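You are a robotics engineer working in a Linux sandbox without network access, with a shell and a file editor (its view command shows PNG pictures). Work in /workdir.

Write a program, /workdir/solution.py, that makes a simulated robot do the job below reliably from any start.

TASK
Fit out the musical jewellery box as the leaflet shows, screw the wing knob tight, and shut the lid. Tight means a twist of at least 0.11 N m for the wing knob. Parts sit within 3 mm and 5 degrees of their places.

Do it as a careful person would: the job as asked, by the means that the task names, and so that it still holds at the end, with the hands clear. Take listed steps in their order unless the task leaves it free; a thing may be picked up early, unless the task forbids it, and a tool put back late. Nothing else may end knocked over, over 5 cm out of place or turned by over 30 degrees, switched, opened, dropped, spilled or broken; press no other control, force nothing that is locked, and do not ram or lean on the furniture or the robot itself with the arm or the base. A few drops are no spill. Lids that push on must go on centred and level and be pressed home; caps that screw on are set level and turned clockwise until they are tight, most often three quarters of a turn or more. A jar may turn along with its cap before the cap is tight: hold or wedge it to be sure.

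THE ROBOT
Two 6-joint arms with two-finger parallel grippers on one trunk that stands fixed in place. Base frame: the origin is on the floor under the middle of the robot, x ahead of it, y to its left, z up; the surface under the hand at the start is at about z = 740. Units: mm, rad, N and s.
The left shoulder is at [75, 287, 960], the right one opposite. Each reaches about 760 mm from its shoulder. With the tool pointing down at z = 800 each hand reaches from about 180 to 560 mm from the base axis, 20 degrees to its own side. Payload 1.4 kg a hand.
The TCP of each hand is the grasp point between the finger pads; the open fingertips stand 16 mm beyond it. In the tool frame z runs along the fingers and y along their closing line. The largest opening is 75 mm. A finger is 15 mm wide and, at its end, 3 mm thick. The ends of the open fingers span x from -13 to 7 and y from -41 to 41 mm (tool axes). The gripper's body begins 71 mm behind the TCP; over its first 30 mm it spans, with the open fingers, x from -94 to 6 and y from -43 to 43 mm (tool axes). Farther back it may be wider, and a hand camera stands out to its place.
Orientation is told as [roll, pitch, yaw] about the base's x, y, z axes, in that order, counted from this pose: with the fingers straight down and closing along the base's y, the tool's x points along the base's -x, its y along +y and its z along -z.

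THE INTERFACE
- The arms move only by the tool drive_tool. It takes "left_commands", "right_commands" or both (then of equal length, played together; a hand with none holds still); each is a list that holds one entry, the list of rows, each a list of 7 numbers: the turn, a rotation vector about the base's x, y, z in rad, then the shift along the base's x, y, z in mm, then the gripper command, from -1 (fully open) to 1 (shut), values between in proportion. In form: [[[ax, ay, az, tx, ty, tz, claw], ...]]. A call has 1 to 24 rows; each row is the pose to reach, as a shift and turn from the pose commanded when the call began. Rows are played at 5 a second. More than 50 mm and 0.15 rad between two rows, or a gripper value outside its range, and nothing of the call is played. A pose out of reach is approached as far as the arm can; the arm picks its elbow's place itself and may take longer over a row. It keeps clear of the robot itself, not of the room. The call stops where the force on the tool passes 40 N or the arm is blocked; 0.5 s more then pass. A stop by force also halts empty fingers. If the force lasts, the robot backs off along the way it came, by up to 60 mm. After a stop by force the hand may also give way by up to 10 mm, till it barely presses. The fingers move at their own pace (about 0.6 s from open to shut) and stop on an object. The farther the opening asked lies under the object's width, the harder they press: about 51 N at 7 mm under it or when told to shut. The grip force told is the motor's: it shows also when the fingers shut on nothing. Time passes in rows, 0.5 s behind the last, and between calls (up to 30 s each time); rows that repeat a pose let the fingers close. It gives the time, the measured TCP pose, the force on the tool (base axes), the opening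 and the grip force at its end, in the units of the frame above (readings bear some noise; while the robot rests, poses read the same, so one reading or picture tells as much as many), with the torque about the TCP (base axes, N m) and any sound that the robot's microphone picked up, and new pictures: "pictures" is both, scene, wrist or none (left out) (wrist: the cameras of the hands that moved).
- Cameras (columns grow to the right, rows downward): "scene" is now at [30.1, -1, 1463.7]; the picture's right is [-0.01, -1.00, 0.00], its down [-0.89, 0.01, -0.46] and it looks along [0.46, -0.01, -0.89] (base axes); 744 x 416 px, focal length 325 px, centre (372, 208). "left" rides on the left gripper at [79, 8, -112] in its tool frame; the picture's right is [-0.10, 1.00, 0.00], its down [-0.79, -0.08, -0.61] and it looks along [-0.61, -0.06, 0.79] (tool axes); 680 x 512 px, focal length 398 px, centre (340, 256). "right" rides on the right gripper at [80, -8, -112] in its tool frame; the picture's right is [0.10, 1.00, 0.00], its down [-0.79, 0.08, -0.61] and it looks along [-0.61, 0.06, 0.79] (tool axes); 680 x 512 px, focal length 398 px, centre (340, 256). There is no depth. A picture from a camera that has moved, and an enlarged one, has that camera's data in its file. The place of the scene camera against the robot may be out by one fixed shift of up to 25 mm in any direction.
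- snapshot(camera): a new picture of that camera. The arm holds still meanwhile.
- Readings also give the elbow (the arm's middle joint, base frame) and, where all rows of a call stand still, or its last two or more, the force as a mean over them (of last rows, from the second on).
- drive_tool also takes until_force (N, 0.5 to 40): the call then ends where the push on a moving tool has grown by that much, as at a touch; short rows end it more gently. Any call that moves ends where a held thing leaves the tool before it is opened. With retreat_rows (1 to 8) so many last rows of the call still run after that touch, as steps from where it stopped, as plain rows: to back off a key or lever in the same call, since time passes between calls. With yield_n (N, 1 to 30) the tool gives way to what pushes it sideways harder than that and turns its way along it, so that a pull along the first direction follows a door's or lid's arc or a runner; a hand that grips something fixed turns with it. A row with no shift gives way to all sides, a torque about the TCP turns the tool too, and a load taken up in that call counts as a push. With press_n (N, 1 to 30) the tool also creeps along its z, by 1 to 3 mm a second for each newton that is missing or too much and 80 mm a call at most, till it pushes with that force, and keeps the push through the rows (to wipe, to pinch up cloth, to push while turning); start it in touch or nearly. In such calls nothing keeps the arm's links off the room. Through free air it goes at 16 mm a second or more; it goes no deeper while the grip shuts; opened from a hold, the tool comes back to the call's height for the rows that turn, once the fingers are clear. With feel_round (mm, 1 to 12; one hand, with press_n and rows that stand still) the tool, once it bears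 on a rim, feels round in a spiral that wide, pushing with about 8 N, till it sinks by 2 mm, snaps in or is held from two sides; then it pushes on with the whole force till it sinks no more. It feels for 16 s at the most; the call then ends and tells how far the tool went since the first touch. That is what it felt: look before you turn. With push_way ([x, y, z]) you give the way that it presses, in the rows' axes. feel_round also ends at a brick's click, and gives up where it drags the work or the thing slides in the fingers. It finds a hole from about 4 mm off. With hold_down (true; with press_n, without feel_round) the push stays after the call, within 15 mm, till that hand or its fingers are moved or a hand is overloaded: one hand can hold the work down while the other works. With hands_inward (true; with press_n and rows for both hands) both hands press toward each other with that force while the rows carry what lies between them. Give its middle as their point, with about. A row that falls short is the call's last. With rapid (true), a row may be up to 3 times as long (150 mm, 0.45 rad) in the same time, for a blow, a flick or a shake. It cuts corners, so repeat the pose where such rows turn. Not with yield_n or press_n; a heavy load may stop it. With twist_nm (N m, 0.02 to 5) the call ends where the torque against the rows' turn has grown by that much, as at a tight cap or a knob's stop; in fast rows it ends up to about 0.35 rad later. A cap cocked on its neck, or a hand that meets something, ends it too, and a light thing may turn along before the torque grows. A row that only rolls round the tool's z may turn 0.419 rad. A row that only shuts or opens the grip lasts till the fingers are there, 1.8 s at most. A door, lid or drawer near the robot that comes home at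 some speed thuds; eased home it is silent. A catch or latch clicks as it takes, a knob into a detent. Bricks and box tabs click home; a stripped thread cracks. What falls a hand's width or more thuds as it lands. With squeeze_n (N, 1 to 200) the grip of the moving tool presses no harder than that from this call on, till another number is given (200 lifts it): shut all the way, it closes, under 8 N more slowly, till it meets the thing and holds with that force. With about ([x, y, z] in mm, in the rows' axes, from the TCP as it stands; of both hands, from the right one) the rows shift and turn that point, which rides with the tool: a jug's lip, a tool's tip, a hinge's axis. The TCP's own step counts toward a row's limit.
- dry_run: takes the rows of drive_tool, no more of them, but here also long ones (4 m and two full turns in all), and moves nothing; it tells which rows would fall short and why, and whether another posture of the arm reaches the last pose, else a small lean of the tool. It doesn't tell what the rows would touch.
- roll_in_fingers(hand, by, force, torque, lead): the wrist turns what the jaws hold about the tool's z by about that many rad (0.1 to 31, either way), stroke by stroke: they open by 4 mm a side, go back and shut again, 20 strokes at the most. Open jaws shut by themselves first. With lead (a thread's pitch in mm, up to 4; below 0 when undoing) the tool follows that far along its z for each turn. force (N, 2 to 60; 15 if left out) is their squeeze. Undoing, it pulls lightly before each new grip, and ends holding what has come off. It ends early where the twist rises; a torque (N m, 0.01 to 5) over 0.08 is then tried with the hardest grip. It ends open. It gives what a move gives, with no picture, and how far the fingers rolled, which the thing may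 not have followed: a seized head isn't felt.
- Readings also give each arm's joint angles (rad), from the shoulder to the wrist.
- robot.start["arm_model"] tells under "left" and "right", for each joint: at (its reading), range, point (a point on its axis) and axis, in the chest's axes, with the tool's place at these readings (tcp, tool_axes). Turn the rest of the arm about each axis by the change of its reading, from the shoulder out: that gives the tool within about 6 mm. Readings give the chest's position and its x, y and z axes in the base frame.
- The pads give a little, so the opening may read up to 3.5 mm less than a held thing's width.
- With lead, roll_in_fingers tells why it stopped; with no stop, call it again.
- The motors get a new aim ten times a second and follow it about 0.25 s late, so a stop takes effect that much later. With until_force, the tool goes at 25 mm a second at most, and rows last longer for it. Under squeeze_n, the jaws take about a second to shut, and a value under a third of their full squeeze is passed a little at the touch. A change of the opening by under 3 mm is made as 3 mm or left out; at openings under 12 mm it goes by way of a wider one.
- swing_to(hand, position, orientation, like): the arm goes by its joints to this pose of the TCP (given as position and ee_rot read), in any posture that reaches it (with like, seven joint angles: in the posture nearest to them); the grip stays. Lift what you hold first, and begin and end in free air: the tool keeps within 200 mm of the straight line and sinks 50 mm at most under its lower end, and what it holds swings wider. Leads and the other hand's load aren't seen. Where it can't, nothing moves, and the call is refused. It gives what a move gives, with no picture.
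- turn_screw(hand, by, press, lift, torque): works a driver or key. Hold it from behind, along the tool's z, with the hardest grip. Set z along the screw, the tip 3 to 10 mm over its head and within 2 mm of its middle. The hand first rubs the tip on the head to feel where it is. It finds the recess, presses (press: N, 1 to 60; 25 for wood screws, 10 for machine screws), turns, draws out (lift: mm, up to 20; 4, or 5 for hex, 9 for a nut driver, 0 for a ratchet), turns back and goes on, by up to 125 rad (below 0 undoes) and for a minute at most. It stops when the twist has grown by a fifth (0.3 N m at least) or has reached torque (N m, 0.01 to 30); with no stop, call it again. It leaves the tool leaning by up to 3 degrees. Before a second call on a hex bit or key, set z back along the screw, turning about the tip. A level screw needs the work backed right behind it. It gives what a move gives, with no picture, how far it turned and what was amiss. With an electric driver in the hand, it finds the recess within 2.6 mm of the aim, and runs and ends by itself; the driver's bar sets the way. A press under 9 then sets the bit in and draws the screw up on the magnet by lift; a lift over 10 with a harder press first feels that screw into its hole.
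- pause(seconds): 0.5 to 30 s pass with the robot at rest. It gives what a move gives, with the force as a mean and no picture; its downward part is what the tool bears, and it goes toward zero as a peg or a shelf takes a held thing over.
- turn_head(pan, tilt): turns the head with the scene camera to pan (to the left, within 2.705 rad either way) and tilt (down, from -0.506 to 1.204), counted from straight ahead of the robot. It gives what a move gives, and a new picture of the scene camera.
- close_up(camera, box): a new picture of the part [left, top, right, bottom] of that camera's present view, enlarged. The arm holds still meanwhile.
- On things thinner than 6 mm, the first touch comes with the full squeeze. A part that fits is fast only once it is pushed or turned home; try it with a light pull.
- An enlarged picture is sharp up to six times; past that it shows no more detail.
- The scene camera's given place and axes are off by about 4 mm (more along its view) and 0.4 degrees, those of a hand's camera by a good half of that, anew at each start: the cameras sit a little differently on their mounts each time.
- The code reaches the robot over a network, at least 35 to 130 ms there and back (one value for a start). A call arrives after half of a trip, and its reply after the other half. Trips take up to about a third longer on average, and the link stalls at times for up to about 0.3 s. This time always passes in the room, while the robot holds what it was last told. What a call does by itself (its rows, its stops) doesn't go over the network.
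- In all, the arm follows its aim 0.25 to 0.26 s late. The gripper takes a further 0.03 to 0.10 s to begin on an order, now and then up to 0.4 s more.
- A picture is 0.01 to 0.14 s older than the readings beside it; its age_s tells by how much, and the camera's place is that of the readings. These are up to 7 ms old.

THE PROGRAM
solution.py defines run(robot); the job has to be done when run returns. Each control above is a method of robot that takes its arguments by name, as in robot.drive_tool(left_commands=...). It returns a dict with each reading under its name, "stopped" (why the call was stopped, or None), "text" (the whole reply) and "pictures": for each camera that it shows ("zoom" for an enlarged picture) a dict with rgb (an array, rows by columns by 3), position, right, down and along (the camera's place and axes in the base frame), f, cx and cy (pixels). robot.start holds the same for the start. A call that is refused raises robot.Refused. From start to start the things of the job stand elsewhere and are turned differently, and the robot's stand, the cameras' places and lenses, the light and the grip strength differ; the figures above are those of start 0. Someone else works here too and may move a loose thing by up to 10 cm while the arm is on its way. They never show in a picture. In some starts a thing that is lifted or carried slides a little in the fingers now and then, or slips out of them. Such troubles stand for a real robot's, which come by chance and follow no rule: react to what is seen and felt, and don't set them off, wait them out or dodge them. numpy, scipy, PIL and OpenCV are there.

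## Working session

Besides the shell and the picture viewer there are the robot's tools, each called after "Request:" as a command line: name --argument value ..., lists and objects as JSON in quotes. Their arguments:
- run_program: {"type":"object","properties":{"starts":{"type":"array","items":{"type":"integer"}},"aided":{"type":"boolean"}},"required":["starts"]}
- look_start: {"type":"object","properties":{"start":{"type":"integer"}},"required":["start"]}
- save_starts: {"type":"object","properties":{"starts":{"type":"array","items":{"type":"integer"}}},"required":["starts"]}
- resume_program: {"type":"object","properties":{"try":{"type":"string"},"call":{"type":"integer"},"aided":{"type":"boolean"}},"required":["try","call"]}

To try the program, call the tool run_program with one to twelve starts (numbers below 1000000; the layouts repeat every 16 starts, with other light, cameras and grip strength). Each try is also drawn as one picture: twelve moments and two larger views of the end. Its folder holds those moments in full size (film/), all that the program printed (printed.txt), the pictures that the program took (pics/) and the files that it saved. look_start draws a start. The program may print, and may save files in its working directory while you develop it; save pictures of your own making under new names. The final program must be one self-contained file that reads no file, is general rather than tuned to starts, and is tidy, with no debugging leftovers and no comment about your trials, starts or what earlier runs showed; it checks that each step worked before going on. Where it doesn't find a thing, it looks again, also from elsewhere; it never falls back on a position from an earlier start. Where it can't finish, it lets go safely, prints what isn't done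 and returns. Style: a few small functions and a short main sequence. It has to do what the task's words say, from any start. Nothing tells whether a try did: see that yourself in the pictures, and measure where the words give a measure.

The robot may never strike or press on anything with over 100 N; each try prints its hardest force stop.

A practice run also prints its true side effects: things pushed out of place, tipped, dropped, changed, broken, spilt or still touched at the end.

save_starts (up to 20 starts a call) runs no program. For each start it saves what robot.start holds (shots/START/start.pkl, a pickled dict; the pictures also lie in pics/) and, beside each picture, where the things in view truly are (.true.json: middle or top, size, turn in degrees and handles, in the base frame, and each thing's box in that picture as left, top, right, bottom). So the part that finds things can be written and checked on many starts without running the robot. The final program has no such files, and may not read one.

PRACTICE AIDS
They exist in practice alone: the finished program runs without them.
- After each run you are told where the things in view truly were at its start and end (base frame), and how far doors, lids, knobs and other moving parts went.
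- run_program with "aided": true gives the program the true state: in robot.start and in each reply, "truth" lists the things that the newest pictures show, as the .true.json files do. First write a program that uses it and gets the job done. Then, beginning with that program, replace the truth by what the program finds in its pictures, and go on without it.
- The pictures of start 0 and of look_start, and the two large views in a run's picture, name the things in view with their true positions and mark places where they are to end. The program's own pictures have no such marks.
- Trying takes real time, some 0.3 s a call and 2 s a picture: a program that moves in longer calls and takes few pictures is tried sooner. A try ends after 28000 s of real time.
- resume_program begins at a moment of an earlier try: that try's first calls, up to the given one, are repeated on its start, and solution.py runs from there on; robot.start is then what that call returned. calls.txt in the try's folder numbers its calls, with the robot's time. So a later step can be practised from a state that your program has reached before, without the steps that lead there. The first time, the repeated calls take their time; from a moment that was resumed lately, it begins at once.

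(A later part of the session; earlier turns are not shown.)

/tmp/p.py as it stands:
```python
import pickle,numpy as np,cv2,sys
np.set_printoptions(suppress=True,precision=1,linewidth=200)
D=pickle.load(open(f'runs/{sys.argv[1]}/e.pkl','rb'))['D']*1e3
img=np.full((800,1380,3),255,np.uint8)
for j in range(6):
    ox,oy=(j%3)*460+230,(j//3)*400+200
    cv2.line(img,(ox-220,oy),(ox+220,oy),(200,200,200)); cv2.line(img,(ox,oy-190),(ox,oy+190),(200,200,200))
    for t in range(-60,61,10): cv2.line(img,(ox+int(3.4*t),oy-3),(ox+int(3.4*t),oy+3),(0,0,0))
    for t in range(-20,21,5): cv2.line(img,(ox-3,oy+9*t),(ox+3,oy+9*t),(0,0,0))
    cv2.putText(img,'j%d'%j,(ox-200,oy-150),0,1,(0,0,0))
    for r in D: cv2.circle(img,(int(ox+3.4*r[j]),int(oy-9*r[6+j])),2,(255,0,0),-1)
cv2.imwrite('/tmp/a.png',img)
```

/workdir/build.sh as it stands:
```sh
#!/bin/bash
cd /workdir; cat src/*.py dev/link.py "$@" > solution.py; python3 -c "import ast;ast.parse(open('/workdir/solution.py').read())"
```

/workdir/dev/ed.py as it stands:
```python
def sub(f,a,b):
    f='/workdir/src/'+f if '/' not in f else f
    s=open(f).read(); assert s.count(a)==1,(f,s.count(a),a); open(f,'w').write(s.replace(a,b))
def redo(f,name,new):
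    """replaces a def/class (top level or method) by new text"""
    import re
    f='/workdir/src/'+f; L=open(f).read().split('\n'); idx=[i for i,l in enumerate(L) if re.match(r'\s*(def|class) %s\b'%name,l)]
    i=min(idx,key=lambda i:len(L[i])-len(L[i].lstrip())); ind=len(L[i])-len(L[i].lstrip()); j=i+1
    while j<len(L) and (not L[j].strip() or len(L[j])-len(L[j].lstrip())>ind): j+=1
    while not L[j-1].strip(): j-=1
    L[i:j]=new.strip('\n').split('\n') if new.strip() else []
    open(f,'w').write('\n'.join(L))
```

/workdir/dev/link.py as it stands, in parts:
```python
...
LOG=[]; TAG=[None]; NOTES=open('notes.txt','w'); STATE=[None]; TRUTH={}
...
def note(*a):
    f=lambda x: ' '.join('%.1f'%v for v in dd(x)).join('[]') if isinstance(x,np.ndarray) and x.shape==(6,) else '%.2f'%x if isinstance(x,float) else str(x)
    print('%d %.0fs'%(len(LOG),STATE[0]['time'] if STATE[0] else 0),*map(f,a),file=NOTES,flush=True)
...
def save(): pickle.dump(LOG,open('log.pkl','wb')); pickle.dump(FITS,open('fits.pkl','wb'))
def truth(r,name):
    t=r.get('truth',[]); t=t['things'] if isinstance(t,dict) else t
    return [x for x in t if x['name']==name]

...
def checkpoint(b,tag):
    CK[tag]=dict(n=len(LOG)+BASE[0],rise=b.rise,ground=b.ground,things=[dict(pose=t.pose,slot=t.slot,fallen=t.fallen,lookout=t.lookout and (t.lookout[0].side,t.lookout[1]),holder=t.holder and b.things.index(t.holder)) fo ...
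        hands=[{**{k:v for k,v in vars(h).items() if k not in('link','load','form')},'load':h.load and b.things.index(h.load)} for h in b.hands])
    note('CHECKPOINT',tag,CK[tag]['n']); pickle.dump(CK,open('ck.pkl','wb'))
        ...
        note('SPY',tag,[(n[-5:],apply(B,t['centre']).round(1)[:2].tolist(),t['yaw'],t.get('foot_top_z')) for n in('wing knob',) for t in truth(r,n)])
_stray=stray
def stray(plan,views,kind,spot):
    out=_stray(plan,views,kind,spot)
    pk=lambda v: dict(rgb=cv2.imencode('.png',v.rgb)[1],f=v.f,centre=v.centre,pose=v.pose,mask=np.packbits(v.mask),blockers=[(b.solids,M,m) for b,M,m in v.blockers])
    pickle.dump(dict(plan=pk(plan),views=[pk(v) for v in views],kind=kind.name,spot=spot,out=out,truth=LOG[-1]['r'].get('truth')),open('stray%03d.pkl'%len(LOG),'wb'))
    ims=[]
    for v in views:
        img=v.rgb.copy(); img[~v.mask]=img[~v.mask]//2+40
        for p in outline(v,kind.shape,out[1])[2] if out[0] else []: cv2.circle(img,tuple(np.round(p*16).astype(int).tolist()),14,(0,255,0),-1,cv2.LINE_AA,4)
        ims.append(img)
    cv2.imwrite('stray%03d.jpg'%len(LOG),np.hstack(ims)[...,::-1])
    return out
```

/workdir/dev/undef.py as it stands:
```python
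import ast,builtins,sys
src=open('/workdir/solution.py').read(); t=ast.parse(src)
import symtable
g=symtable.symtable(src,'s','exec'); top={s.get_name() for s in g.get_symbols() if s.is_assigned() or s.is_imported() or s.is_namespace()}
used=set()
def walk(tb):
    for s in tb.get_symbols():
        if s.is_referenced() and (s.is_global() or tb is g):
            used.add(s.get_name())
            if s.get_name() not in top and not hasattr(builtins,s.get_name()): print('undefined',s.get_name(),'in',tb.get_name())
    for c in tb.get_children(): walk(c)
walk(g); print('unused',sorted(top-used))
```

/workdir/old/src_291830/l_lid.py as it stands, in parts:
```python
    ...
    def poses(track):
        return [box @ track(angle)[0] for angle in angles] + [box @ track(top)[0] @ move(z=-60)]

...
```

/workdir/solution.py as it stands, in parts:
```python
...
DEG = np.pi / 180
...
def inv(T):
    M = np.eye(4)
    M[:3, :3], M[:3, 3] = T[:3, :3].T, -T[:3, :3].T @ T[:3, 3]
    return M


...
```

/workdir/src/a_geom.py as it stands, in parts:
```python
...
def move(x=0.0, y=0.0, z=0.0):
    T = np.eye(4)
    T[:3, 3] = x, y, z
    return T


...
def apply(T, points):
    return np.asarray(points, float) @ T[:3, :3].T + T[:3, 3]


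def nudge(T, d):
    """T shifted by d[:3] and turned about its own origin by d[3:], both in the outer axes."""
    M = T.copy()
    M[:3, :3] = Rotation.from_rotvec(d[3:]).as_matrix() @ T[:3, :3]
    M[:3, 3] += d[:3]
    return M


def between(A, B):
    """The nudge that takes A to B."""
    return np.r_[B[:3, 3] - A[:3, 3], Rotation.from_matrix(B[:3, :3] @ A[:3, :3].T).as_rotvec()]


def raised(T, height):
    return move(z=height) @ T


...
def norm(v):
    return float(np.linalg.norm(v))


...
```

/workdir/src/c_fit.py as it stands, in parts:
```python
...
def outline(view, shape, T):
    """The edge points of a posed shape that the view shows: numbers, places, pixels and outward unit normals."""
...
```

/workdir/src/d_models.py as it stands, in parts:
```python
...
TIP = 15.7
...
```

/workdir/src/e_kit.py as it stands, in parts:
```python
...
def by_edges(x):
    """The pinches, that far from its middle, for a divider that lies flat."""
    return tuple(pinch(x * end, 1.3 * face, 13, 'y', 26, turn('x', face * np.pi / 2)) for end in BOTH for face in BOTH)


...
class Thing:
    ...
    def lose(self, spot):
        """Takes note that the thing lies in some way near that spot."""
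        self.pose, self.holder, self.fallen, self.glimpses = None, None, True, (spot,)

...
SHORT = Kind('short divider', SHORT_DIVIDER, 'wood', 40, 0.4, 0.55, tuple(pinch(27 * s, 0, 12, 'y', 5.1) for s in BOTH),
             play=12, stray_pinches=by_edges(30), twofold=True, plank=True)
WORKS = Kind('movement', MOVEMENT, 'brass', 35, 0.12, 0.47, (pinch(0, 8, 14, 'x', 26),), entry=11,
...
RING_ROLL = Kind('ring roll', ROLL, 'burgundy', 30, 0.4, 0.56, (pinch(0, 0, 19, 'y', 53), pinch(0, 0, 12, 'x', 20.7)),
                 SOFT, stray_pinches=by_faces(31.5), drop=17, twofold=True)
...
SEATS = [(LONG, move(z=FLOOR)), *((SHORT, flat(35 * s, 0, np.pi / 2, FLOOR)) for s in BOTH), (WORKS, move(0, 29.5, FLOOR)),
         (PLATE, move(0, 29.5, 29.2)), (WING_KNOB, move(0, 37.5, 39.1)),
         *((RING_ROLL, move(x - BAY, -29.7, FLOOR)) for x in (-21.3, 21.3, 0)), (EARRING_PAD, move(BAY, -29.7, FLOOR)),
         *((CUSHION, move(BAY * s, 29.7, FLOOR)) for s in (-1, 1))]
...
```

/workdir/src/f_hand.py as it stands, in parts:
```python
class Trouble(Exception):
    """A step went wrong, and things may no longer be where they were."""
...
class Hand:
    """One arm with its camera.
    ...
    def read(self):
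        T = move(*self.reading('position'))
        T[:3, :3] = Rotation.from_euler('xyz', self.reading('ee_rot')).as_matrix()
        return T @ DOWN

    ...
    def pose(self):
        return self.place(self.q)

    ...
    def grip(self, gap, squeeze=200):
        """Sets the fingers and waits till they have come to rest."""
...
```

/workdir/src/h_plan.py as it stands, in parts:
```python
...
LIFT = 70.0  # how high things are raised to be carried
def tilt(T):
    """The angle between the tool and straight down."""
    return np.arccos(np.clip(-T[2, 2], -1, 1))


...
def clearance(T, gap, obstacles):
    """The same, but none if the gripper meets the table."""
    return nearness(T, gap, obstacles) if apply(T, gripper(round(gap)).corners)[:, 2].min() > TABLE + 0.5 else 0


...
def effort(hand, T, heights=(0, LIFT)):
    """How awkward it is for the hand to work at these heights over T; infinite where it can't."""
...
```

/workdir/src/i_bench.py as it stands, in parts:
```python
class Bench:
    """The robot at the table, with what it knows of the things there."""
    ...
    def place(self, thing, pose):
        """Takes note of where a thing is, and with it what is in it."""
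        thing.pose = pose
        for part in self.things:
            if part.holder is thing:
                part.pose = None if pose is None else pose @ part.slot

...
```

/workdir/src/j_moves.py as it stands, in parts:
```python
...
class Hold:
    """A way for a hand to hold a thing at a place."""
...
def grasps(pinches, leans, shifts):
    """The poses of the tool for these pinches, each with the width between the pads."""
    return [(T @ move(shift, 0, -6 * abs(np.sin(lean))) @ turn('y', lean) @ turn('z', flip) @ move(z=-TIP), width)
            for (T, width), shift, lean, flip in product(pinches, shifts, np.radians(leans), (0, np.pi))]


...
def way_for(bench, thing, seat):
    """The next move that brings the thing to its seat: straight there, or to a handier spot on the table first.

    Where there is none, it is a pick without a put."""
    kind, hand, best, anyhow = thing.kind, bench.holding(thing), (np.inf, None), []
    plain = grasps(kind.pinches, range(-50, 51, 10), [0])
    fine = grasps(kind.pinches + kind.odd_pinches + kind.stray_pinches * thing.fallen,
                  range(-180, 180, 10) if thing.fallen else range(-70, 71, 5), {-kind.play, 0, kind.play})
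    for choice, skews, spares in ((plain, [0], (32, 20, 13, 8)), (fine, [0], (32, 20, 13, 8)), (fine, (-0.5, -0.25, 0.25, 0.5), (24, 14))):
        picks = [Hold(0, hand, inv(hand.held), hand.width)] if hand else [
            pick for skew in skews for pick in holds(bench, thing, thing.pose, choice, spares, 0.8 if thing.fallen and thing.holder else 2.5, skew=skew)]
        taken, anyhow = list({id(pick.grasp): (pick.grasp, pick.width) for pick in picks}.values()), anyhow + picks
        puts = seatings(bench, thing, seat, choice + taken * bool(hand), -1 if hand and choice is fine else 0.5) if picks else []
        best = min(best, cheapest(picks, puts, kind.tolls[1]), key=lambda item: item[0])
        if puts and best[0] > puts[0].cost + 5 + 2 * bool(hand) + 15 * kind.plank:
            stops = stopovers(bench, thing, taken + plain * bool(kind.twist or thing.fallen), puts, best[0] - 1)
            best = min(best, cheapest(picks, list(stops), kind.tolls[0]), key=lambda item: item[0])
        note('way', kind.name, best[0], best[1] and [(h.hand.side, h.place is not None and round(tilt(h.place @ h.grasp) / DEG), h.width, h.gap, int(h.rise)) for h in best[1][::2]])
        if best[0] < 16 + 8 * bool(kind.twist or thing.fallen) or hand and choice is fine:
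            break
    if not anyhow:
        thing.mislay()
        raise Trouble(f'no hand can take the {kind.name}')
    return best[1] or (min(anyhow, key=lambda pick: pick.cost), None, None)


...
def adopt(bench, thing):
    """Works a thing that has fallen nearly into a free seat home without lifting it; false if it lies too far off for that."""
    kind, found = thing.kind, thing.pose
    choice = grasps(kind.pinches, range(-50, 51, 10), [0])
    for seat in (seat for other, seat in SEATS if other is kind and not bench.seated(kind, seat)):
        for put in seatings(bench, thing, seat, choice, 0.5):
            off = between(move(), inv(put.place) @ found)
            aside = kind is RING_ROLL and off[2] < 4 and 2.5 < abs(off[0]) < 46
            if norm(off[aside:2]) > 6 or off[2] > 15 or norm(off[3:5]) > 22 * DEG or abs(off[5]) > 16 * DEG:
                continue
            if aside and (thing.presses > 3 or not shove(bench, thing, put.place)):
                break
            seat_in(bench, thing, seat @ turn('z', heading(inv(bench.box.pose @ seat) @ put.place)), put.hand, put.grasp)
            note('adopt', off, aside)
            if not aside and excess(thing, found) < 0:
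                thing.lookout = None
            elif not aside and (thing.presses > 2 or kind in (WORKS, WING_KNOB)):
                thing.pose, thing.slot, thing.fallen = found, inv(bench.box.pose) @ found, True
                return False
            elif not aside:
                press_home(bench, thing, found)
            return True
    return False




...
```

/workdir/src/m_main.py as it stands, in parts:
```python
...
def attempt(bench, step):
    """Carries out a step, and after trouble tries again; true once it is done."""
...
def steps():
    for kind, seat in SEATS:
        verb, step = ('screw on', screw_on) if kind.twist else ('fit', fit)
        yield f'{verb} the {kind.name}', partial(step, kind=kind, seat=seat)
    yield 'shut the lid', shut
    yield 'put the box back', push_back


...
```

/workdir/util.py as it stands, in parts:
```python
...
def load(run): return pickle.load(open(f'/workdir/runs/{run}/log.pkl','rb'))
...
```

```bash
cd /workdir && cat dev/p.py dev/fake.py && cat src/g_find.py
```

```text
exec(open('/workdir/dev/fake.py').read())
for s in map(int,sys.argv[1:]):
    b=fake(s); out=[]; t0=time.time()
    for kind,seat in SEATS:
        th=[t for t in b.things if t.kind is kind and t.holder is not b.box and t.pose is not None]
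        if not th: continue
        th=min(th,key=lambda t:norm((t.pose-b.box.pose)[:2,3])); o=kind.name.split()[-1][:3]
        for k in range(3):
            try: pick,meet,put=way_for(b,th,seat)
            except Trouble as t: o+=' FAIL(%s)'%type(t).__name__[:3]; break
            f=lambda h:'%s%d'%(h.hand.side[0].upper(),round(tilt(h.place@h.grasp)/DEG))
            o+=' '+f(pick)+('>'+f(put) if meet is not None else '')+('' if put.place[2,3]>742 else '~')+('*' if pick.gap<min(75,pick.width+13) else '')
            th.pose=put.place
            if put.place[2,3]>742: o+='^%d'%put.rise if put.rise else ''; break
        th.slot=seat; th.holder=b.box; th.pose=b.box.pose@seat; out.append(o)
    print(s,'|'.join(out),'%.0fs'%(time.time()-t0),flush=True)
exec(open('/workdir/dev/env.py').read())
from types import SimpleNamespace as NS
def fake(s):
    b=Bench(NS(start=pickle.load(open('/workdir/shots/0/start.pkl','rb')))); poses,b.ground=pickle.load(open(f'/workdir/dev/surveyed{s}.pkl','rb'))
    for t,p in zip(b.things,poses): t.pose=p
    if s==8: b.things[-1].pose=flat(202,126,12*DEG)@WING_KNOB.rests[0]@move(z=-13)
    return b


# ---------------------------------------------------------------- finding things on the table

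AREA = (130, 870, -700, 500)  # the part of the table that is searched: least and greatest x and y
SCALE = 1.25  # pixels to the mm in a plan


def plan_of(views, rise=0.0, area=AREA):
    """Joins views from one spot into a picture that looks straight down; unseen pixels are masked."""
    x0, x1, y0, y1 = area
    eye, size = views[0].eye + (0, 0, rise), (int((y1 - y0) * SCALE), int((x1 - x0) * SCALE))
    picture = dict(rgb=np.zeros((*size[::-1], 3), np.uint8), f=SCALE * (eye[2] - TABLE), position=eye,
                   cx=SCALE * (y1 - eye[1]), cy=SCALE * (x1 - eye[0]),
                   right=(0, -1, 0), down=(-1, 0, 0), along=(0, 0, -1))
    ground = View(picture).on_level(np.mgrid[:size[0], :size[1]].T, TABLE)
    seen = np.zeros(len(ground), bool)
    for view in views:
        uv = view.project(ground - (0, 0, rise)).astype(np.float32)
        new = view.shows(ground - (0, 0, rise), 0) & ~seen
        warped = cv2.remap(view.rgb, uv.reshape(*size[::-1], 2), None, cv2.INTER_CUBIC)
        picture['rgb'].reshape(-1, 3)[new] = warped.reshape(-1, 3)[new]
        seen |= new
    plan = View(picture)
    plan.mask = seen.reshape(size[::-1])
    return plan


def hues(plan):
    """Masks of the pixels that have each colour of the kit, judged against the grey of the table around them."""
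    light = plan.tone.mean(-1)
    slope = np.hypot(*np.gradient(cv2.GaussianBlur(light, (0, 0), 0.7)))
    detail = slope > max(0.02, 4.5 * np.median(slope[plan.mask]))
    plain = plan.mask & ~ndimage.maximum_filter(detail, 9) & (np.ptp(plan.tone, axis=2) < 0.3) & (light > 4.2)
    usual = np.median(plan.tone[plain], axis=0)
    plain &= abs(light - usual.mean()) < 0.35
    weight = cv2.blur(plain.astype(np.float32), (251, 251))[..., None] + 0.05
    d = plan.tone - usual - cv2.blur((plan.tone - usual) * plain[..., None], (251, 251)) / weight
    light, red, yellow = d.mean(-1), d[..., 0] - d[..., 1], d[..., 1] - d[..., 2]
    found = dict(burgundy=(red > 0.45) & (yellow < 0.1), walnut=(red > 0.25) & (light < -0.25) & (yellow < 0.7),
                 cream=(light > 0.1) & (red < 0.13) & (yellow > 0.04) & (yellow < 0.3),
                 black=(light < -0.6) & (abs(red) < 0.2) & (abs(yellow) < 0.3),
                 brass=(yellow > np.clip(2 * red, 0.28, 0.65)) | ((light > 0.35) & (red > 0.06) & (yellow > 0.14)),
                 wood=(abs(light) < 0.6) & (red > 0.1) & (red < 0.35) & (yellow > 0.18) & (yellow < 0.6),
                 bare=plain, steel=detail & ndimage.minimum_filter((abs(red) < 0.12) & (abs(yellow) < 0.15), 9))
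    return {name: mask & plan.mask for name, mask in found.items()}


def seeds(mask, width, share, count):
    """The middles of the patches, about that many mm wide, that hold at least that share of the mask."""
    size = int(width * SCALE / 3)
    dense = cv2.resize(mask.astype(np.float32), None, fx=1 / 3, fy=1 / 3, interpolation=cv2.INTER_AREA)
    dense = cv2.GaussianBlur(dense, (0, 0), size / 3)
    peaks = np.argwhere((dense == ndimage.maximum_filter(dense, size)) & (dense > 0.6 * share))
    return [3 * p[::-1] + 1 for p in sorted(peaks, key=lambda p: -dense[tuple(p)])[:count]]


def sightings(plan, colour, kind, shape, rests, doubt=2.0):
    """The poses in which the plan shows this shape, best first, each with its merit; doubt is that of the height."""
    found = []
    for rest in rests:
        corners = apply(rest, shape.corners)
        middle = (corners.min(0) + corners.max(0)) / 2
        lying = move(*-middle[:2]) @ rest
        centred = Shape([apply(lying, s) for s in shape.solids], max(1.0, shape.radius / 25), shape.crease)
        grain = max(0.9, centred.radius / 28)
        turns = np.arange(0, 180 if kind.twofold and rest[2, 2] > 0.9 else 360, 2.2 * grain / centred.radius / DEG) * DEG
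        reaches = (round(2.5 * grain + 2), round(1.5 * grain + 2), round(grain + 2), 3, 2)
        for pixel in seeds(colour, kind.patch, kind.share, int(3 + 300 / kind.patch)):
            x, y, _ = plan.on_level(pixel, TABLE + middle[2])[0]
            fits = [refine([plan], centred, T, (8, 8, doubt, 0.01, 0.01, 0.1), reaches)[:2]
                    for T in slide_onto(plan, centred, flat(x, y, 0), 0.6 * max(centred.radius, kind.patch), turns,
                                        grain, 5)]
            for T, support in sorted(fits, key=lambda fit: -fit[1])[:1]:
                shown = len(outline(plan, centred, T)[0]) / len(centred.edges(apply(inv(T), plan.eye)))
                inside = plan.silhouette(centred, T) & plan.mask
                if shown > 0.35 and colour[inside].mean() > kind.share:
                    found.append((support * shown ** 0.2, flat(*T[:2, 3], heading(T), T[2, 3]) @ lying))
    return sorted(found, key=lambda item: -item[0])


def leaflet_behind(plan, box):
    """The pose of the leaflet's foot, which stands across the table beyond the box."""
    foot, x = Shape([LEAFLET.corners * (1, 0.3, 0.3)], step=5), apply(box, OPEN_BOX.corners)[:, 0].max()
    guesses = slide_onto(plan, foot, flat(x + 50, box[1, 3], 0), 150, np.arange(-105, -74, 2.5) * DEG, 4, 20)
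    fits = [refine([plan], foot, T, (8, 8, 1, 0.003, 0.003, 0.1))[:2] for T in guesses if T[0, 3] > x - 10]
    return max(fits, key=lambda fit: fit[1], default=[flat(x + 20, box[1, 3], -np.pi / 2)])[0]


def scene_views(link):
    """Enlarged views from the head that tile the table."""
    whole = View(link.call('turn_head', pan=0, tilt=1.0)['pictures']['scene'])
    uv = whole.project(np.array([(x, y, TABLE) for x in (AREA[0] + 40, AREA[1]) for y in AREA[2:]]))
    low, high = np.maximum(uv.min(0), 0), np.minimum(uv.max(0), whole.size)
    counts = np.ceil((high - low) / (whole.size * whole.f / 1200 - 2)).astype(int)
    cell = ((high - low) / counts / whole.size).max() * whole.size + 2
    corners = product(*(np.linspace(a, b, n) for a, b, n in zip(low, high - cell, counts)))
    return [View(link.call('close_up', camera='scene', box=[*corner, *(corner + cell)])['pictures']['zoom'])
            for corner in corners]


def head_view(link, points):
    """An enlarged view from the head that takes in these points."""
    whole = View(link.call('turn_head', pan=0, tilt=1.0)['pictures']['scene'])
    uv = whole.project(points)
    cell = min(1, ((np.ptp(uv, axis=0) + 40) / whole.size).max()) * whole.size
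    corner = np.clip((uv.min(0) + uv.max(0) - cell) / 2, 0, whole.size - cell)
    return View(link.call('close_up', camera='scene', box=[*corner, *(corner + cell)])['pictures']['zoom'])


def scene_plan(views, rise):
    """The plan of the table from the head's views, raised by that much, without the robot's dark stand."""
    plan = plan_of(views, rise)
    dark = (plan.tone[:, int(150 * SCALE):int(850 * SCALE)].mean(-1) < 4.3).mean(1) > 0.8
    dark[:int((AREA[1] - 270) * SCALE)] = False
    if dark.any():
        plan.mask[dark.argmax() - 3:, :int((AREA[3] + 510) * SCALE)] = False
    return plan


def ways_to_lie(shape):
    """The poses of a shape on each face of its convex hull, but its top, that it can come to rest on."""
    hull, rests = ConvexHull(shape.corners), []
    faces, numbers = np.unique(hull.equations.round(3), axis=0, return_inverse=True)
    a, b, c = shape.corners[hull.simplices].swapaxes(0, 1)
    areas = np.bincount(numbers, np.linalg.norm(np.cross(b - a, c - a), axis=1))
    for face in faces[(areas > 0.3 * areas.max()) & (faces[:, 2] < 0.5)]:
        rests.append(move(z=-face[3]))
        rests[-1][:3, :3] = Rotation.align_vectors([0, 0, -1], face[:3])[0].as_matrix()
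    return rests




def borne(T, things):
    """Whether the cover at T is as high as it has to be there: on the pegs of the rest, or else on the table."""
    return all((abs(apply(inv(rest.pose), T[:3, 3])[:2]) < (65, 30)).all() == (T[2, 3] > TABLE + 9)
               for rest in things if rest.kind is PARTS_REST and rest.pose is not None)


def find(plan, things):
    """Gives a pose to each thing without one that the plan shows; holders come before what lies on them."""
    colours, taken = hues(plan), np.zeros(plan.mask.shape, bool)
    for thing in sorted(things, key=lambda thing: (thing.pose is None, thing.fallen)):
        kind = thing.kind
        if thing.pose is None and thing.holder and thing.holder.pose is not None:
            thing.pose = thing.holder.pose @ thing.slot
        if thing.pose is None and kind is LEAFLET_KIND and things[0].pose is not None:
            thing.pose = leaflet_behind(plan, things[0].pose)
        if thing.pose is None and not thing.holder and kind.colour:
            shape = laden(thing, things)
            rests = [*kind.rests, *(ways_to_lie(shape) if thing.fallen else [])]
            found = sightings(plan, colours[kind.colour] & ~taken, kind, shape, rests)
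            thing.pose = next((T for merit, T in found if merit > kind.merit and (kind is not PLATE or borne(T, things))), None)
            for merit, T in found[:3]:
                if merit > 0.6 * kind.merit and all(norm((T - M)[:2, 3]) > 30 for M in thing.glimpses):
                    thing.glimpses += (T,)
        if thing.pose is not None and kind is not PARTS_REST:
            taken |= ndimage.maximum_filter(plan.silhouette(kind.shape, thing.pose), 5 if kind.colour == 'wood' else 11)
    return colours['bare'] | taken


def known_ground(plan, known, things):
    """Points of the table, among the things on it, with nothing unknown around them."""
    room = ndimage.distance_transform_edt(ndimage.binary_closing(known, iterations=8)) / SCALE
    points = np.array(list(product(range(260, 520, 20), range(-460, 420, 20))), float)
    hull = ConvexHull(np.vstack([apply(thing.pose, thing.kind.shape.corners)[:, :2] for thing in things])).equations
    col, row = plan.project(np.c_[points, np.full(len(points), TABLE)]).astype(int).T
    return points[(room[row, col] > 45) & ((points @ hull[:, :2].T + hull[:, 2]).max(1) < -15)]
```

```bash
cd /workdir && cat > /tmp/e1.py <<'EOF'
exec(open('/workdir/dev/ed.py').read())
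redo('j_moves.py','holds','''def bite(shape, place, grasp, width, skew):
    """How far from the end of a thing the outer fingertip takes it, with the tool turned by skew."""
    along = np.cross((place @ grasp)[:3, 1], (0, 0, 1)) @ place[:3, :3]
    reach = (shape.corners - apply(grasp, (0, 0, TIP))) @ along
    return min(reach.max(), -reach.min()) - width / 2 * np.tan(abs(skew))


def holds(bench, thing, place, choice, spares, margin, drop=0, skew=0):
    """The ways to hold the thing at a place, or up to drop over it, with the fingers opened by one of the spares.

    skew turns the tool about the vertical. Ways like those that have failed cost more."""
    for hand, (grasp, width) in product(bench.hands, choice):
        T = nudge(place @ grasp @ move(z=TIP), np.array([0, 0, 0, 0, 0, skew])) @ move(z=-TIP)
        cost = effort(hand, T) if tilt(T) < 75 * DEG else np.inf
        if skew and cost < np.inf:
            depth = bite(thing.kind.shape, place, grasp, width, skew)
            cost += 4 * abs(skew) + (12 / depth) ** 2 if depth > 4 else np.inf
        itself = [] if hand.load else [(thing.kind.shape, raised(place, LIFT))]
        if cost < np.inf and clearance(raised(place @ grasp, LIFT), width + 3, itself) > 0.5:
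            obstacles = bench.obstacles(hand, thing)
            cost += sum(3 / (1 + norm(between(T, M) * (0.01, 0.01, 0.01, 4, 4, 4)) ** 2) for h, M in thing.failures if h is hand)
            for rise, spare in product(np.arange(drop + 1), spares):
                gap = min(width + spare, 75)
                if (all(clearance(raised(T, rise), opening, obstacles) > margin for opening in (gap, width, (gap + width) / 2))
                        and clearance(raised(T, LIFT), gap, itself) > 1 and clearance(raised(T, LIFT), gap, obstacles[:2]) > 3):
                    yield Hold(cost + (rise / 10) ** 2 + 4 / spare, hand, grasp, width, place, gap, rise, inv(place) @ T)
                    break
''')
sub('j_moves.py','''    fine = grasps(kind.pinches + kind.odd_pinches + kind.stray_pinches * thing.fallen,
                  range(-180, 180, 10) if thing.fallen else range(-70, 71, 5), {-kind.play, 0, kind.play})
    for choice, skews, spares in ((plain, [0], (32, 20, 13, 8)), (fine, [0], (32, 20, 13, 8)), (fine, (-0.5, -0.25, 0.25, 0.5), (24, 14))):
''','''    fine, finest = (grasps(kind.pinches + kind.odd_pinches + kind.stray_pinches * thing.fallen,
                           range(-180, 180, 10) if thing.fallen else range(-70, 71, 5), {*np.linspace(-kind.play, kind.play, count)})
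                    for count in (3, 7))
    for choice, skews, spares in ((plain, [0], (32, 20, 13, 8)), (fine, [0], (32, 20, 13, 8)),
                                  (finest, (-0.5, -0.3, -0.15, 0.15, 0.3, 0.5), (24, 14))):
''')
sub('e_kit.py',"stray_pinches=by_edges(30)","stray_pinches=by_edges(30) + by_edges(50)")
sub('j_moves.py',"aside = kind is RING_ROLL and off[2] < 4 and 2.5 < abs(off[0]) < 46\n            if norm(off[aside:2])","aside = kind is RING_ROLL and off[2] < 4 and 2.5 < abs(off[0]) < 46\n            if norm(off[int(aside):2])")
EOF
python3 /tmp/e1.py
python3 - <<'EOF'
s=open('/workdir/dev/link.py').read()
i=s.index('_stray=stray')
s=s[:i]+'''_stray=stray
def stray(views,known,kind,spot):
    pk=lambda v: dict(rgb=cv2.imencode('.png',v.rgb)[1],f=v.f,centre=v.centre,pose=v.pose,mask=np.packbits(v.mask),blockers=[(b.solids,M,m) for b,M,m in v.blockers])
    d=dict(views=[pk(v) for v in views],known=[(sh.solids,T) for sh,T in known],kind=kind.name,spot=spot,truth=[l['r'].get('truth') for l in LOG[-12:]])
    t0=time.time(); out=_stray(views,known,kind,spot); note('stray took',time.time()-t0)
    pickle.dump(dict(d,out=out),open('stray%03d.pkl'%len(LOG),'wb'))
    ims=[]
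    for v in views:
        img=v.rgb.copy(); v.mask=np.ones_like(v.mask)
        for p in outline(v,kind.shape,out[1])[2] if out[0] else []: cv2.circle(img,tuple(np.round(p*16).astype(int).tolist()),14,(0,255,0),-1,cv2.LINE_AA,4)
        ims.append(cv2.resize(img,(int(img.shape[1]*512/img.shape[0]),512)))
    if ims: cv2.imwrite('stray%03d.jpg'%len(LOG),np.hstack(ims)[...,::-1])
    return out
'''
open('/workdir/dev/link.py','w').write(s)
EOF
./build.sh && python3 dev/undef.py; cat dev/env.py; (timeout 500 python3 dev/p.py 4 > /tmp/p4.txt 2>&1 & timeout 500 python3 dev/p.py 8 > /tmp/p8.txt 2>&1; wait; cat /tmp/p4.txt /tmp/p8.txt)
```

```text
undefined BLOB in run
undefined FIRST in run
unused ['TAG', 'TRUTH', 'run', 'sys']
import glob
for f in sorted(glob.glob('/workdir/src/*.py'))+['/workdir/dev/tools.py']: exec(compile(open(f).read(),f,'exec'))
4 div L20|div L20|div L10|mov R40|cov L30^3|kno L10>R0~ L30|rol L0^10|rol L30^10|rol R0~ L0^10|pad R55~ R20^10|pil R20~ L20^10|pil R20~ R30^10 46s
8 div L0|div L0|div L10|mov R20~* R0|cov L0^3|kno R38>L40~ R0|rol R10^17|rol L30~ R30^10|rol R40^10|pad R10^10|pil R0^10|pil R0^10 66s
```

```bash
cd /workdir && cat dev/tools.py | head -60; ls runs/050*/stray* 2>/dev/null; ls -t dev | head -20; cat src/c_fit.py
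```

```text
import sys,glob,pickle,os,time
sys.path.insert(0,'/workdir')
from PIL import Image, ImageDraw
from util import grid,load,pics
def overlay(view,items,scale=1,color=None):
    img=cv2.resize(view.rgb,None,fx=scale,fy=scale,interpolation=cv2.INTER_CUBIC).copy()
    for shape,T in items:
        _,_,uv,nm=outline(view,shape,T)
        if not len(uv): continue
        off,w=match_edges(view,uv,nm,2)
        for p,o,ww in zip(uv,off,w):
            c=color or ((0,255,0) if ww>0.2 and abs(o)<1 else (255,0,255))
            cv2.circle(img,tuple(np.round(((p+.5)*scale-.5)*16).astype(int).tolist()),12,c,-1,cv2.LINE_AA,4)
    return Image.fromarray(img)
def toolpose(st,h):
    T=move(*st[h+'_position']); T[:3,:3]=Rotation.from_euler('xyz',st[h+'_ee_rot']).as_matrix(); return T@DOWN
def calibrate(build,par,free,groups,rounds=(4,3,3,2,2),step=2.0,crease=35,spread=(50,50,50,.2,.2,.2)):
    """groups: list of [views,T]; refines the named dimensions together with the poses"""
    from scipy.optimize import least_squares
    par=dict(par)
    for reach in rounds:
        S=Shape(build(**par),step,crease); obs=[]
        for g in groups:
            if len(g)==2: g+=[g[1].copy(),spread]
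            g[1]=refine(g[0],S,g[1],g[3],(reach,reach),prior=g[2])[0]
            o=[]
            for v in g[0]:
                idx,_,uv,nm=outline(v,S,g[1])
                if not len(uv): continue
                off,w=match_edges(v,uv,nm,reach); o.append((v,idx,uv+nm*off[:,None],nm,np.sqrt(w)))
            obs.append(o)
        def res(x):
            C=np.vstack(build(**{**par,**dict(zip(free,x))})); P=C[S.ends[:,0]]*(1-S.share)+C[S.ends[:,1]]*S.share
            out=[(x[:len(free)]-x0[:len(free)])*0.5]
            for k,(g,o) in enumerate(zip(groups,obs)):
                d=x[len(free)+6*k:][:6]; T=nudge(g[1],d); out.append(np.repeat(between(g[2],T)/np.array(g[3])/10,100))
                out+=[((v.project(apply(T,P[idx]))-q)*nm).sum(1)*w for v,idx,q,nm,w in o]
            return np.concatenate(out)
        x0=np.r_[[par[f] for f in free],np.zeros(6*len(groups))]
        s=least_squares(res,x0,loss='cauchy',f_scale=0.25*reach,max_nfev=8,x_scale='jac')
        par.update(zip(free,s.x))
        for k,g in enumerate(groups): g[1]=nudge(g[1],s.x[len(free)+6*k:][:6])
    print({k:round(float(v),2) for k,v in par.items()},'rms',np.median(np.abs(s.fun)).round(2))
    return par
np.set_printoptions(suppress=True,linewidth=200,precision=2)
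def dd(d): return np.r_[d[:3],d[3:]/DEG].round(2)

def note(*a): pass

def refit(run,k):
    F=pickle.load(open(f'/workdir/runs/{run}/fits.pkl','rb'))[k]; rgb=cv2.imdecode(F['rgb'],1); P=F['pose']
    v=View(dict(rgb=rgb,f=F['f'],cx=F['centre'][0]+.5,cy=F['centre'][1]+.5,position=P[:3,3],right=P[:3,0],down=P[:3,1],along=P[:3,2]))
    v.mask=np.unpackbits(F['mask'])[:v.mask.size].reshape(v.mask.shape)>0; v.blockers=[(Shape(b,50),M,m) for b,M,m in F['blockers']]
    return v,F
runs/050_start136/stray1202.jpg
runs/050_start136/stray1202.pkl
runs/050_start136/stray1215.jpg
runs/050_start136/stray1215.pkl
runs/050_start136/stray1225.jpg
runs/050_start136/stray1225.pkl
runs/050_start136/stray1238.jpg
runs/050_start136/stray1238.pkl
runs/050_start141/stray1092.jpg
runs/050_start141/stray1092.pkl
runs/050_start141/stray1123.jpg
runs/050_start141/stray1123.pkl
runs/050_start141/stray1218.jpg
runs/050_start141/stray1218.pkl
runs/050_start141/stray1249.jpg
runs/050_start141/stray1249.pkl
runs/050_start141/stray827.jpg
runs/050_start141/stray827.pkl
runs/050_start141/stray840.jpg
runs/050_start141/stray840.pkl
runs/050_start141/stray871.jpg
runs/050_start141/stray871.pkl
runs/050_start141/stray966.jpg
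runs/050_start141/stray966.pkl
runs/050_start141/stray997.jpg
runs/050_start141/stray997.pkl
link.py
_rake.py
slips.py
plot.py
aims.py
l.py
strip.py
sm.sh
pk.py
kn.py
dq.py
pitch.py
e19.py
dp.py
tt.py
_soft.py
ckb.py
th.py
fh.py
_blob.py


# ---------------------------------------------------------------- fitting shapes to pictures

UNSEEN = 0.2  # the edge strength that is assumed where nothing can be seen


class View:
    """A picture and the pose of its camera."""

    def __init__(self, picture):
        self.rgb, self.f = picture['rgb'], picture['f']
        self.centre = np.array([picture['cx'], picture['cy']]) - 0.5
        self.size = np.array(self.rgb.shape[1::-1])
        self.pose = move(*picture['position'])
        self.pose[:3, :3] = Rotation.from_matrix(np.c_[picture['right'], picture['down'], picture['along']]).as_matrix()
        self.tone = cv2.GaussianBlur(np.log(self.rgb.astype(np.float32) + 20), (0, 0), 0.7)
        self.blockers, self.mask = [], np.ones(self.rgb.shape[:2], bool)

    @property
    def eye(self):
        return self.pose[:3, 3]

    def project(self, points):
        p = apply(inv(self.pose), points)
        return self.centre + self.f * p[..., :2] / np.maximum(p[..., 2:], 1)

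    def on_level(self, pixels, z):
        rays = np.c_[(np.reshape(pixels, (-1, 2)) - self.centre) / self.f, np.ones(np.size(pixels) // 2)]
        rays = rays @ self.pose[:3, :3].T
        return self.eye + rays * (z - self.eye[2]) / rays[:, 2:]

    def shows(self, points, border=4):
        uv = self.project(points)
        seen = ((uv > border) & (uv < self.size - 1 - border)).all(1) & ((points - self.eye) @ self.pose[:3, 2] > 20)
        seen[seen] = self.mask[tuple(uv[seen].astype(int).T[::-1])]
        for shape, T, margin in self.blockers:
            seen[seen] = ~shape.hides(apply(inv(T), self.eye), apply(inv(T), points[seen]), margin)
        return seen

    def silhouette(self, shape, T):
        covered = np.zeros(self.mask.shape, np.uint8)
        for solid in shape.solids:
            cv2.fillConvexPoly(covered, cv2.convexHull(self.project(apply(T, solid)).astype(np.int32)), 1)
        return covered > 0

    def sample(self, uv):
        uv = uv.astype(np.float32)
        return cv2.remap(self.tone, uv[..., 0], uv[..., 1], cv2.INTER_LINEAR, borderMode=cv2.BORDER_REPLICATE)


def contrast(step):
    """How much two neighbouring tones differ; a change of hue counts more than one of brightness."""
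    grey = step.mean(-1, keepdims=True)
    return np.sqrt(grey[..., 0] ** 2 + 3 * ((step - grey) ** 2).sum(-1))


def outline(view, shape, T):
    """The edge points of a posed shape that the view shows: numbers, places, pixels and outward unit normals."""
    index = shape.edges(apply(inv(T), view.eye))
    index = index[view.shows(apply(T, shape.points[index]))]
    points = apply(T, shape.points[index])
    uv = view.project(points)
    tangent, outward = (view.project(points + 0.1 * way[index] @ T[:3, :3].T) - uv for way in (shape.along, shape.n1 + shape.n2))
    normal = tangent[:, ::-1] * (1, -1) / (np.linalg.norm(tangent, axis=1, keepdims=True) + 1e-9)
    return index, points, uv, np.copysign(1, (normal * outward).sum(1, keepdims=True)) * normal


def rarity(normal):
    """Weights, of mean one, that give the few edges in an odd direction their say."""
    sector = np.round(np.arctan2(normal[:, 1], normal[:, 0]) * 8 / np.pi).astype(int) % 8
    counts = np.bincount(sector, minlength=8)
    weight = (counts + np.roll(counts, 1) + np.roll(counts, -1) + 0.03 * len(normal))[sector] ** -0.7
    return sector, weight / weight.mean()


def edge_profiles(view, uv, normal, reach):
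    """Edge strength, from 0 to 1, at whole pixels along each normal."""
    offsets = np.arange(-reach - 2, reach + 3)
    line = uv[:, None] + offsets[:, None] * normal[:, None]
    side = (normal[:, ::-1] * (1, -1))[:, None]
    tones = [view.sample(line + k * side) for k in (-1.5, 0, 1.5)]
    mean = sum(tones) / 3
    across = contrast(mean[:, 2:] - mean[:, :-2]) / 2
    along = contrast(tones[2] - tones[0])[:, 1:-1] / 3
    strength = np.maximum(across - 0.8 * along - 0.006, 0)
    return strength / (strength + 0.03), across


def match_edges(view, uv, normal, reach):
    """For each point, the offset along its normal to the likeliest edge, and how sure that edge is."""
    strength, across = edge_profiles(view, uv, normal, reach)
    peak = (across[:, 1:-1] >= across[:, 2:]) & (across[:, 1:-1] > across[:, :-2])
    offsets = np.arange(-reach, reach + 1)
    merit = peak * strength[:, 1:-1] * np.exp(-0.5 * (offsets / (0.7 * reach)) ** 2)
    best, rows = merit.argmax(1), np.arange(len(uv))
    a, b, c = (across[rows, best + k] for k in range(3))
    fine = np.clip(0.5 * (a - c) / (a - 2 * b + c - 1e-9), -0.5, 0.5)
    return offsets[best] + fine, (peak * strength[:, 1:-1])[rows, best]


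def refine(views, shape, T, spread, reaches=(10, 6, 4, 3, 2), prior=None):
    """Draws a posed shape onto the edges in the views.

    spread is the prior's doubt in mm and rad and, where a seventh is given, the pixels by which blur may swell the outline.
    Gives the pose, the share of its outline that is borne out, and the pose's information matrix."""
    prior = T if prior is None else prior
    belief = np.diag(1 / np.r_[spread, 1e-4][:7] ** 2)
    support, information = 0.0, belief
    for reach in reaches:
        rows, offsets, sure = [], [], []
        for view in views:
            _, points, uv, normal = outline(view, shape, T)
            if len(uv):
                offset, weight = match_edges(view, uv, normal, reach)
                local = apply(inv(view.pose), points)
                slope = np.c_[normal, -(normal * local[:, :2]).sum(1) / local[:, 2]] * view.f / local[:, 2:]
                slope = slope @ view.pose[:3, :3].T
                rows.append(np.c_[slope, np.cross(points - T[:3, 3], slope), np.ones(len(uv))])
                offsets.append(offset)
                sure.append(weight * rarity(normal)[1])
        if sum(map(len, rows)) < 10:
            return T, 0.0, belief[:6, :6]
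        rows, offsets, sure = np.vstack(rows), np.concatenate(offsets), np.concatenate(sure)
        d, back = np.zeros(7), np.r_[between(T, prior), 0]
        for scale in reach * np.array([0.7, 0.45, 0.3, 0.22]):
            weight = sure / (1 + ((offsets - rows @ d) / scale) ** 2) ** 2 / max(1.0, 2 * scale) ** 2
            information = belief + rows.T @ (rows * weight[:, None])
            d = np.linalg.solve(information, rows.T @ (weight * offsets) + belief @ back)
        support = float(np.mean(sure * np.exp(-0.5 * (offsets - rows @ d) ** 2)))
        T = nudge(T, d[:6])
    return T, support, information[:6, :6]


def edge_maps(tone):
    """Edge strength, from 0 to 1, across each of eight directions."""
    gy, gx = np.gradient(tone, axis=(0, 1))
    slopes = np.array([contrast(gx * np.cos(a) + gy * np.sin(a)) for a in np.arange(8) * np.pi / 8], np.float32)
    maps = np.maximum(slopes - np.roll(slopes, 4, 0) - 0.006, 0)
    return maps / (maps + 0.04)


def slide_onto(view, shape, T, reach, turns=(0.0,), grain=1.2, keep=3):
    """The best few poses among those that are T slid across the view and turned about the vertical."""
    poses = [nudge(T, np.array([0, 0, 0, 0, 0, angle])) for angle in turns]
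    drawn = [(M, *outline(view, shape, M)[1:]) for M in poses]
    drawn = [item for item in drawn if len(item[1]) > 10]
    if not drawn:
        return []
    scale = view.f / np.mean([apply(inv(view.pose), points)[:, 2].mean() for _, points, _, _ in drawn])
    cell = max(1.0, grain * scale)
    n = int(np.ceil(reach * scale / cell))
    spanned = np.vstack([uv for _, _, uv, _ in drawn])
    corner = spanned.min(0) - (n + 2) * cell
    grid = corner + cell * np.moveaxis(np.indices((np.ptp(spanned, axis=0) / cell).astype(int) + 2 * n + 6), 0, -1)
    grid = grid.transpose(1, 0, 2).astype(np.float32)
    tone = cv2.remap(cv2.GaussianBlur(view.tone, (0, 0), 0.45 * cell), grid, None, cv2.INTER_LINEAR)
    seen = ndimage.minimum_filter(cv2.remap(view.mask.astype(np.uint8), grid, None, cv2.INTER_NEAREST), 5) > 0
    windows = sliding_window_view(np.where(seen, edge_maps(tone), UNSEEN), (2 * n + 1, 2 * n + 1), (1, 2))
    found = []
    for M, _, uv, normal in drawn:
        thin = 1 + len(uv) // 300
        col, row = (np.round((uv[::thin] - corner) / cell).astype(int) - n).T
        sector, weight = rarity(normal[::thin])
        score = np.average(windows[sector, row, col], axis=0, weights=weight)
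        for r, c in np.argwhere((score == ndimage.maximum_filter(score, 5)) & (score > 0.75 * score.max())):
            found.append((score[r, c], move(*view.pose[:3, :2] @ (c - n, r - n) * cell / scale) @ M))
    return [M for _, M in sorted(found, key=lambda item: -item[0])[:keep]]


def locate(view, shape, T, spread, reach, variants=((0,) * 6,)):
    """The best fit of a shape within reach mm of T, or of T nudged by one of the variants, and its support."""
    def best(guesses):
        rough = sorted((refine([view], shape, M, spread, (9, 6, 4), T) for M in guesses), key=lambda fit: -fit[1])
        return max((refine([view], shape, M, spread, (4, 3, 2, 2), T) for M, _, _ in rough[:3]), key=lambda fit: fit[1])

    grain = max(0.8, shape.radius / 60)
    starts = [nudge(T, np.array(d)) for d in variants]
    fit = best([T] + [M for start in starts for M in slide_onto(view, shape, start, reach, grain=grain, keep=2)])
    for _ in range(3):
        rival = best(neighbours(view, shape, fit[0], fit[2])) if fit[1] else fit
        if rival[1] < fit[1] + 0.01:
            break
        fit = rival
    return fit[:2]


def neighbours(view, shape, T, information):
    """Poses that put the outline some pixels away, since a fit may have caught on an edge next to the right one."""
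    _, points, uv, normal = outline(view, shape, T)
    units = np.array([1, 1, 1, *[1 / shape.radius] * 3])
    for way in np.linalg.eigh(information * units * units[:, None])[1].T * units:
        moved = view.project(apply(nudge(T, way) @ inv(T), points)) - uv
        size = min(1 / (np.sqrt(np.mean((moved * normal).sum(1) ** 2)) + 1e-6), 0.012 * shape.radius + 0.2)
        yield from (nudge(T, pixels * size * way) for pixels in (-12, -5, 5, 12))
```

```bash
cd /workdir && cat > dev/_inj.py <<'EOF'

ARM=[None]
_drive=Hand.drive
def _inj(s,poses,**o):
    a=ARM[0]
    if a and s.load and s.load.kind is a['kind']:
        b=a['b']; seat=b.box.pose@a['seat']
        a.setdefault('z0',(s.pose@s.held)[2,3]); a.setdefault('d0',norm((s.pose@s.held-seat)[:2,3]))
        for k,T in enumerate(poses):
            P=s.pose@inv(s.read)@T@s.held; d=norm((P-seat)[:2,3])
            if (a['mode']=='lift' and P[2,3]-a['z0']>35+28*a['u'] or a['mode']=='carry' and d<a['d0']*(0.15+0.6*a['u'])
                    or a['mode']=='seat' and d<12 and (P-seat)[2,3]<a['kind'].entry+12+25*a['u']):
                ARM[0]=None; _drive(s,poses[:k+1],**o)
                thing,s.load=s.load,None
                note('INJECT',a['mode'],thing.kind.name,(s.pose@s.held)[:3,3].round())
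                s.grip(min(75,s.gap+14)); s.grip(s.gap-14)
                thing.lose(s.pose@s.held); raise Trouble(f'the {thing.kind.name} has slipped out (injected)')
    return _drive(s,poses,**o)
Hand.drive=_inj
def run(robot):
    rng=np.random.default_rng(int(robot.start['pictures']['scene']['rgb'].sum()))
    b=Bench(robot); todo=list(enumerate(steps())); left=[]
    todo,drops=script(robot,rng,todo)
    print('drops',drops)
    try:
        for k,(name,step) in todo:
            checkpoint(b,str(k)); note('STEP',name)
            ARM[0]=dict(b=b,kind=SEATS[k][0],seat=SEATS[k][1],mode=drops[k],u=rng.random()) if k in drops else None
            if not attempt(b,step):
                left.append(name); note('GAVE UP',name); attempt(b,stand_clear)
                if k<6: break
            save()
        ARM[0]=None; attempt(b,stand_clear); print('left:',left)
    finally: save()
EOF
cat > dev/_s1.py <<'EOF'
TRIES=4
def script(robot,rng,todo):
    pad=truth(robot.start,'earring pad')
    if pad and norm(pad[0]['centre'][:2])>620: return [todo[9]],{}
    k=int(rng.choice([1,3,3,4,6,9,10]))
    return [todo[k]],{k:str(rng.choice(['lift','lift','carry','seat']))}
EOF
python3 - <<'EOF'
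import json,glob,numpy as np
for s in range(16):
    fs=glob.glob(f'/workdir/shots/{s}/pics/*scene*.true.json')
    t=json.load(open(fs[0])); t=t['things'] if isinstance(t,dict) else t
    print(s,[(x['centre'][:2],round(np.hypot(*x['centre'][:2]))) for x in t if x['name']=='earring pad'],end='; ')
EOF
./build.sh dev/_inj.py dev/_s1.py; cat dev/sm.sh
```

```text
0 [([579.0, -244.0], 628)]; 1 [([512.0, -415.0], 659)]; 2 [([388.0, -273.0], 474)]; 3 [([379.0, -578.0], 691)]; 4 [([779.0, -351.0], 854)]; 5 [([389.0, -470.0], 610)]; 6 [([392.0, -381.0], 547)]; 7 [([543.0, -386.0], 666)]; 8 [([198.0, -435.0], 478)]; 9 [([486.0, -519.0], 711)]; 10 [([320.0, -434.0], 539)]; 11 [([488.0, -351.0], 601)]; 12 [([513.0, -429.0], 669)]; 13 [([566.0, -395.0], 690)]; 14 [([680.0, -381.0], 779)]; 15 [([498.0, -466.0], 682)]; #!/bin/bash
# summary of runs
cd /workdir
for r in $(for a in "$@"; do ls -d runs/${a}*; done); do
echo "== $r  $(tail -1 $r/printed.txt | cut -c1-80)"
awk '$3=="STEP"{s=$NF} $3=="peck"{p[s]++} END{for(k in p) printf "%s:%d ",k,p[k]; print ""}' $r/notes.txt
grep -E "TROUBLE|SOUND|STOPPED|rummage|pressed|hemmed|tight |REFUSED|thread " $r/notes.txt | cut -c1-130
done
```

```bash
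cd /workdir && sed -i 's/>620/>800/' dev/_s1.py && ./build.sh dev/_inj.py dev/_s1.py
```

```text
(no output)
```

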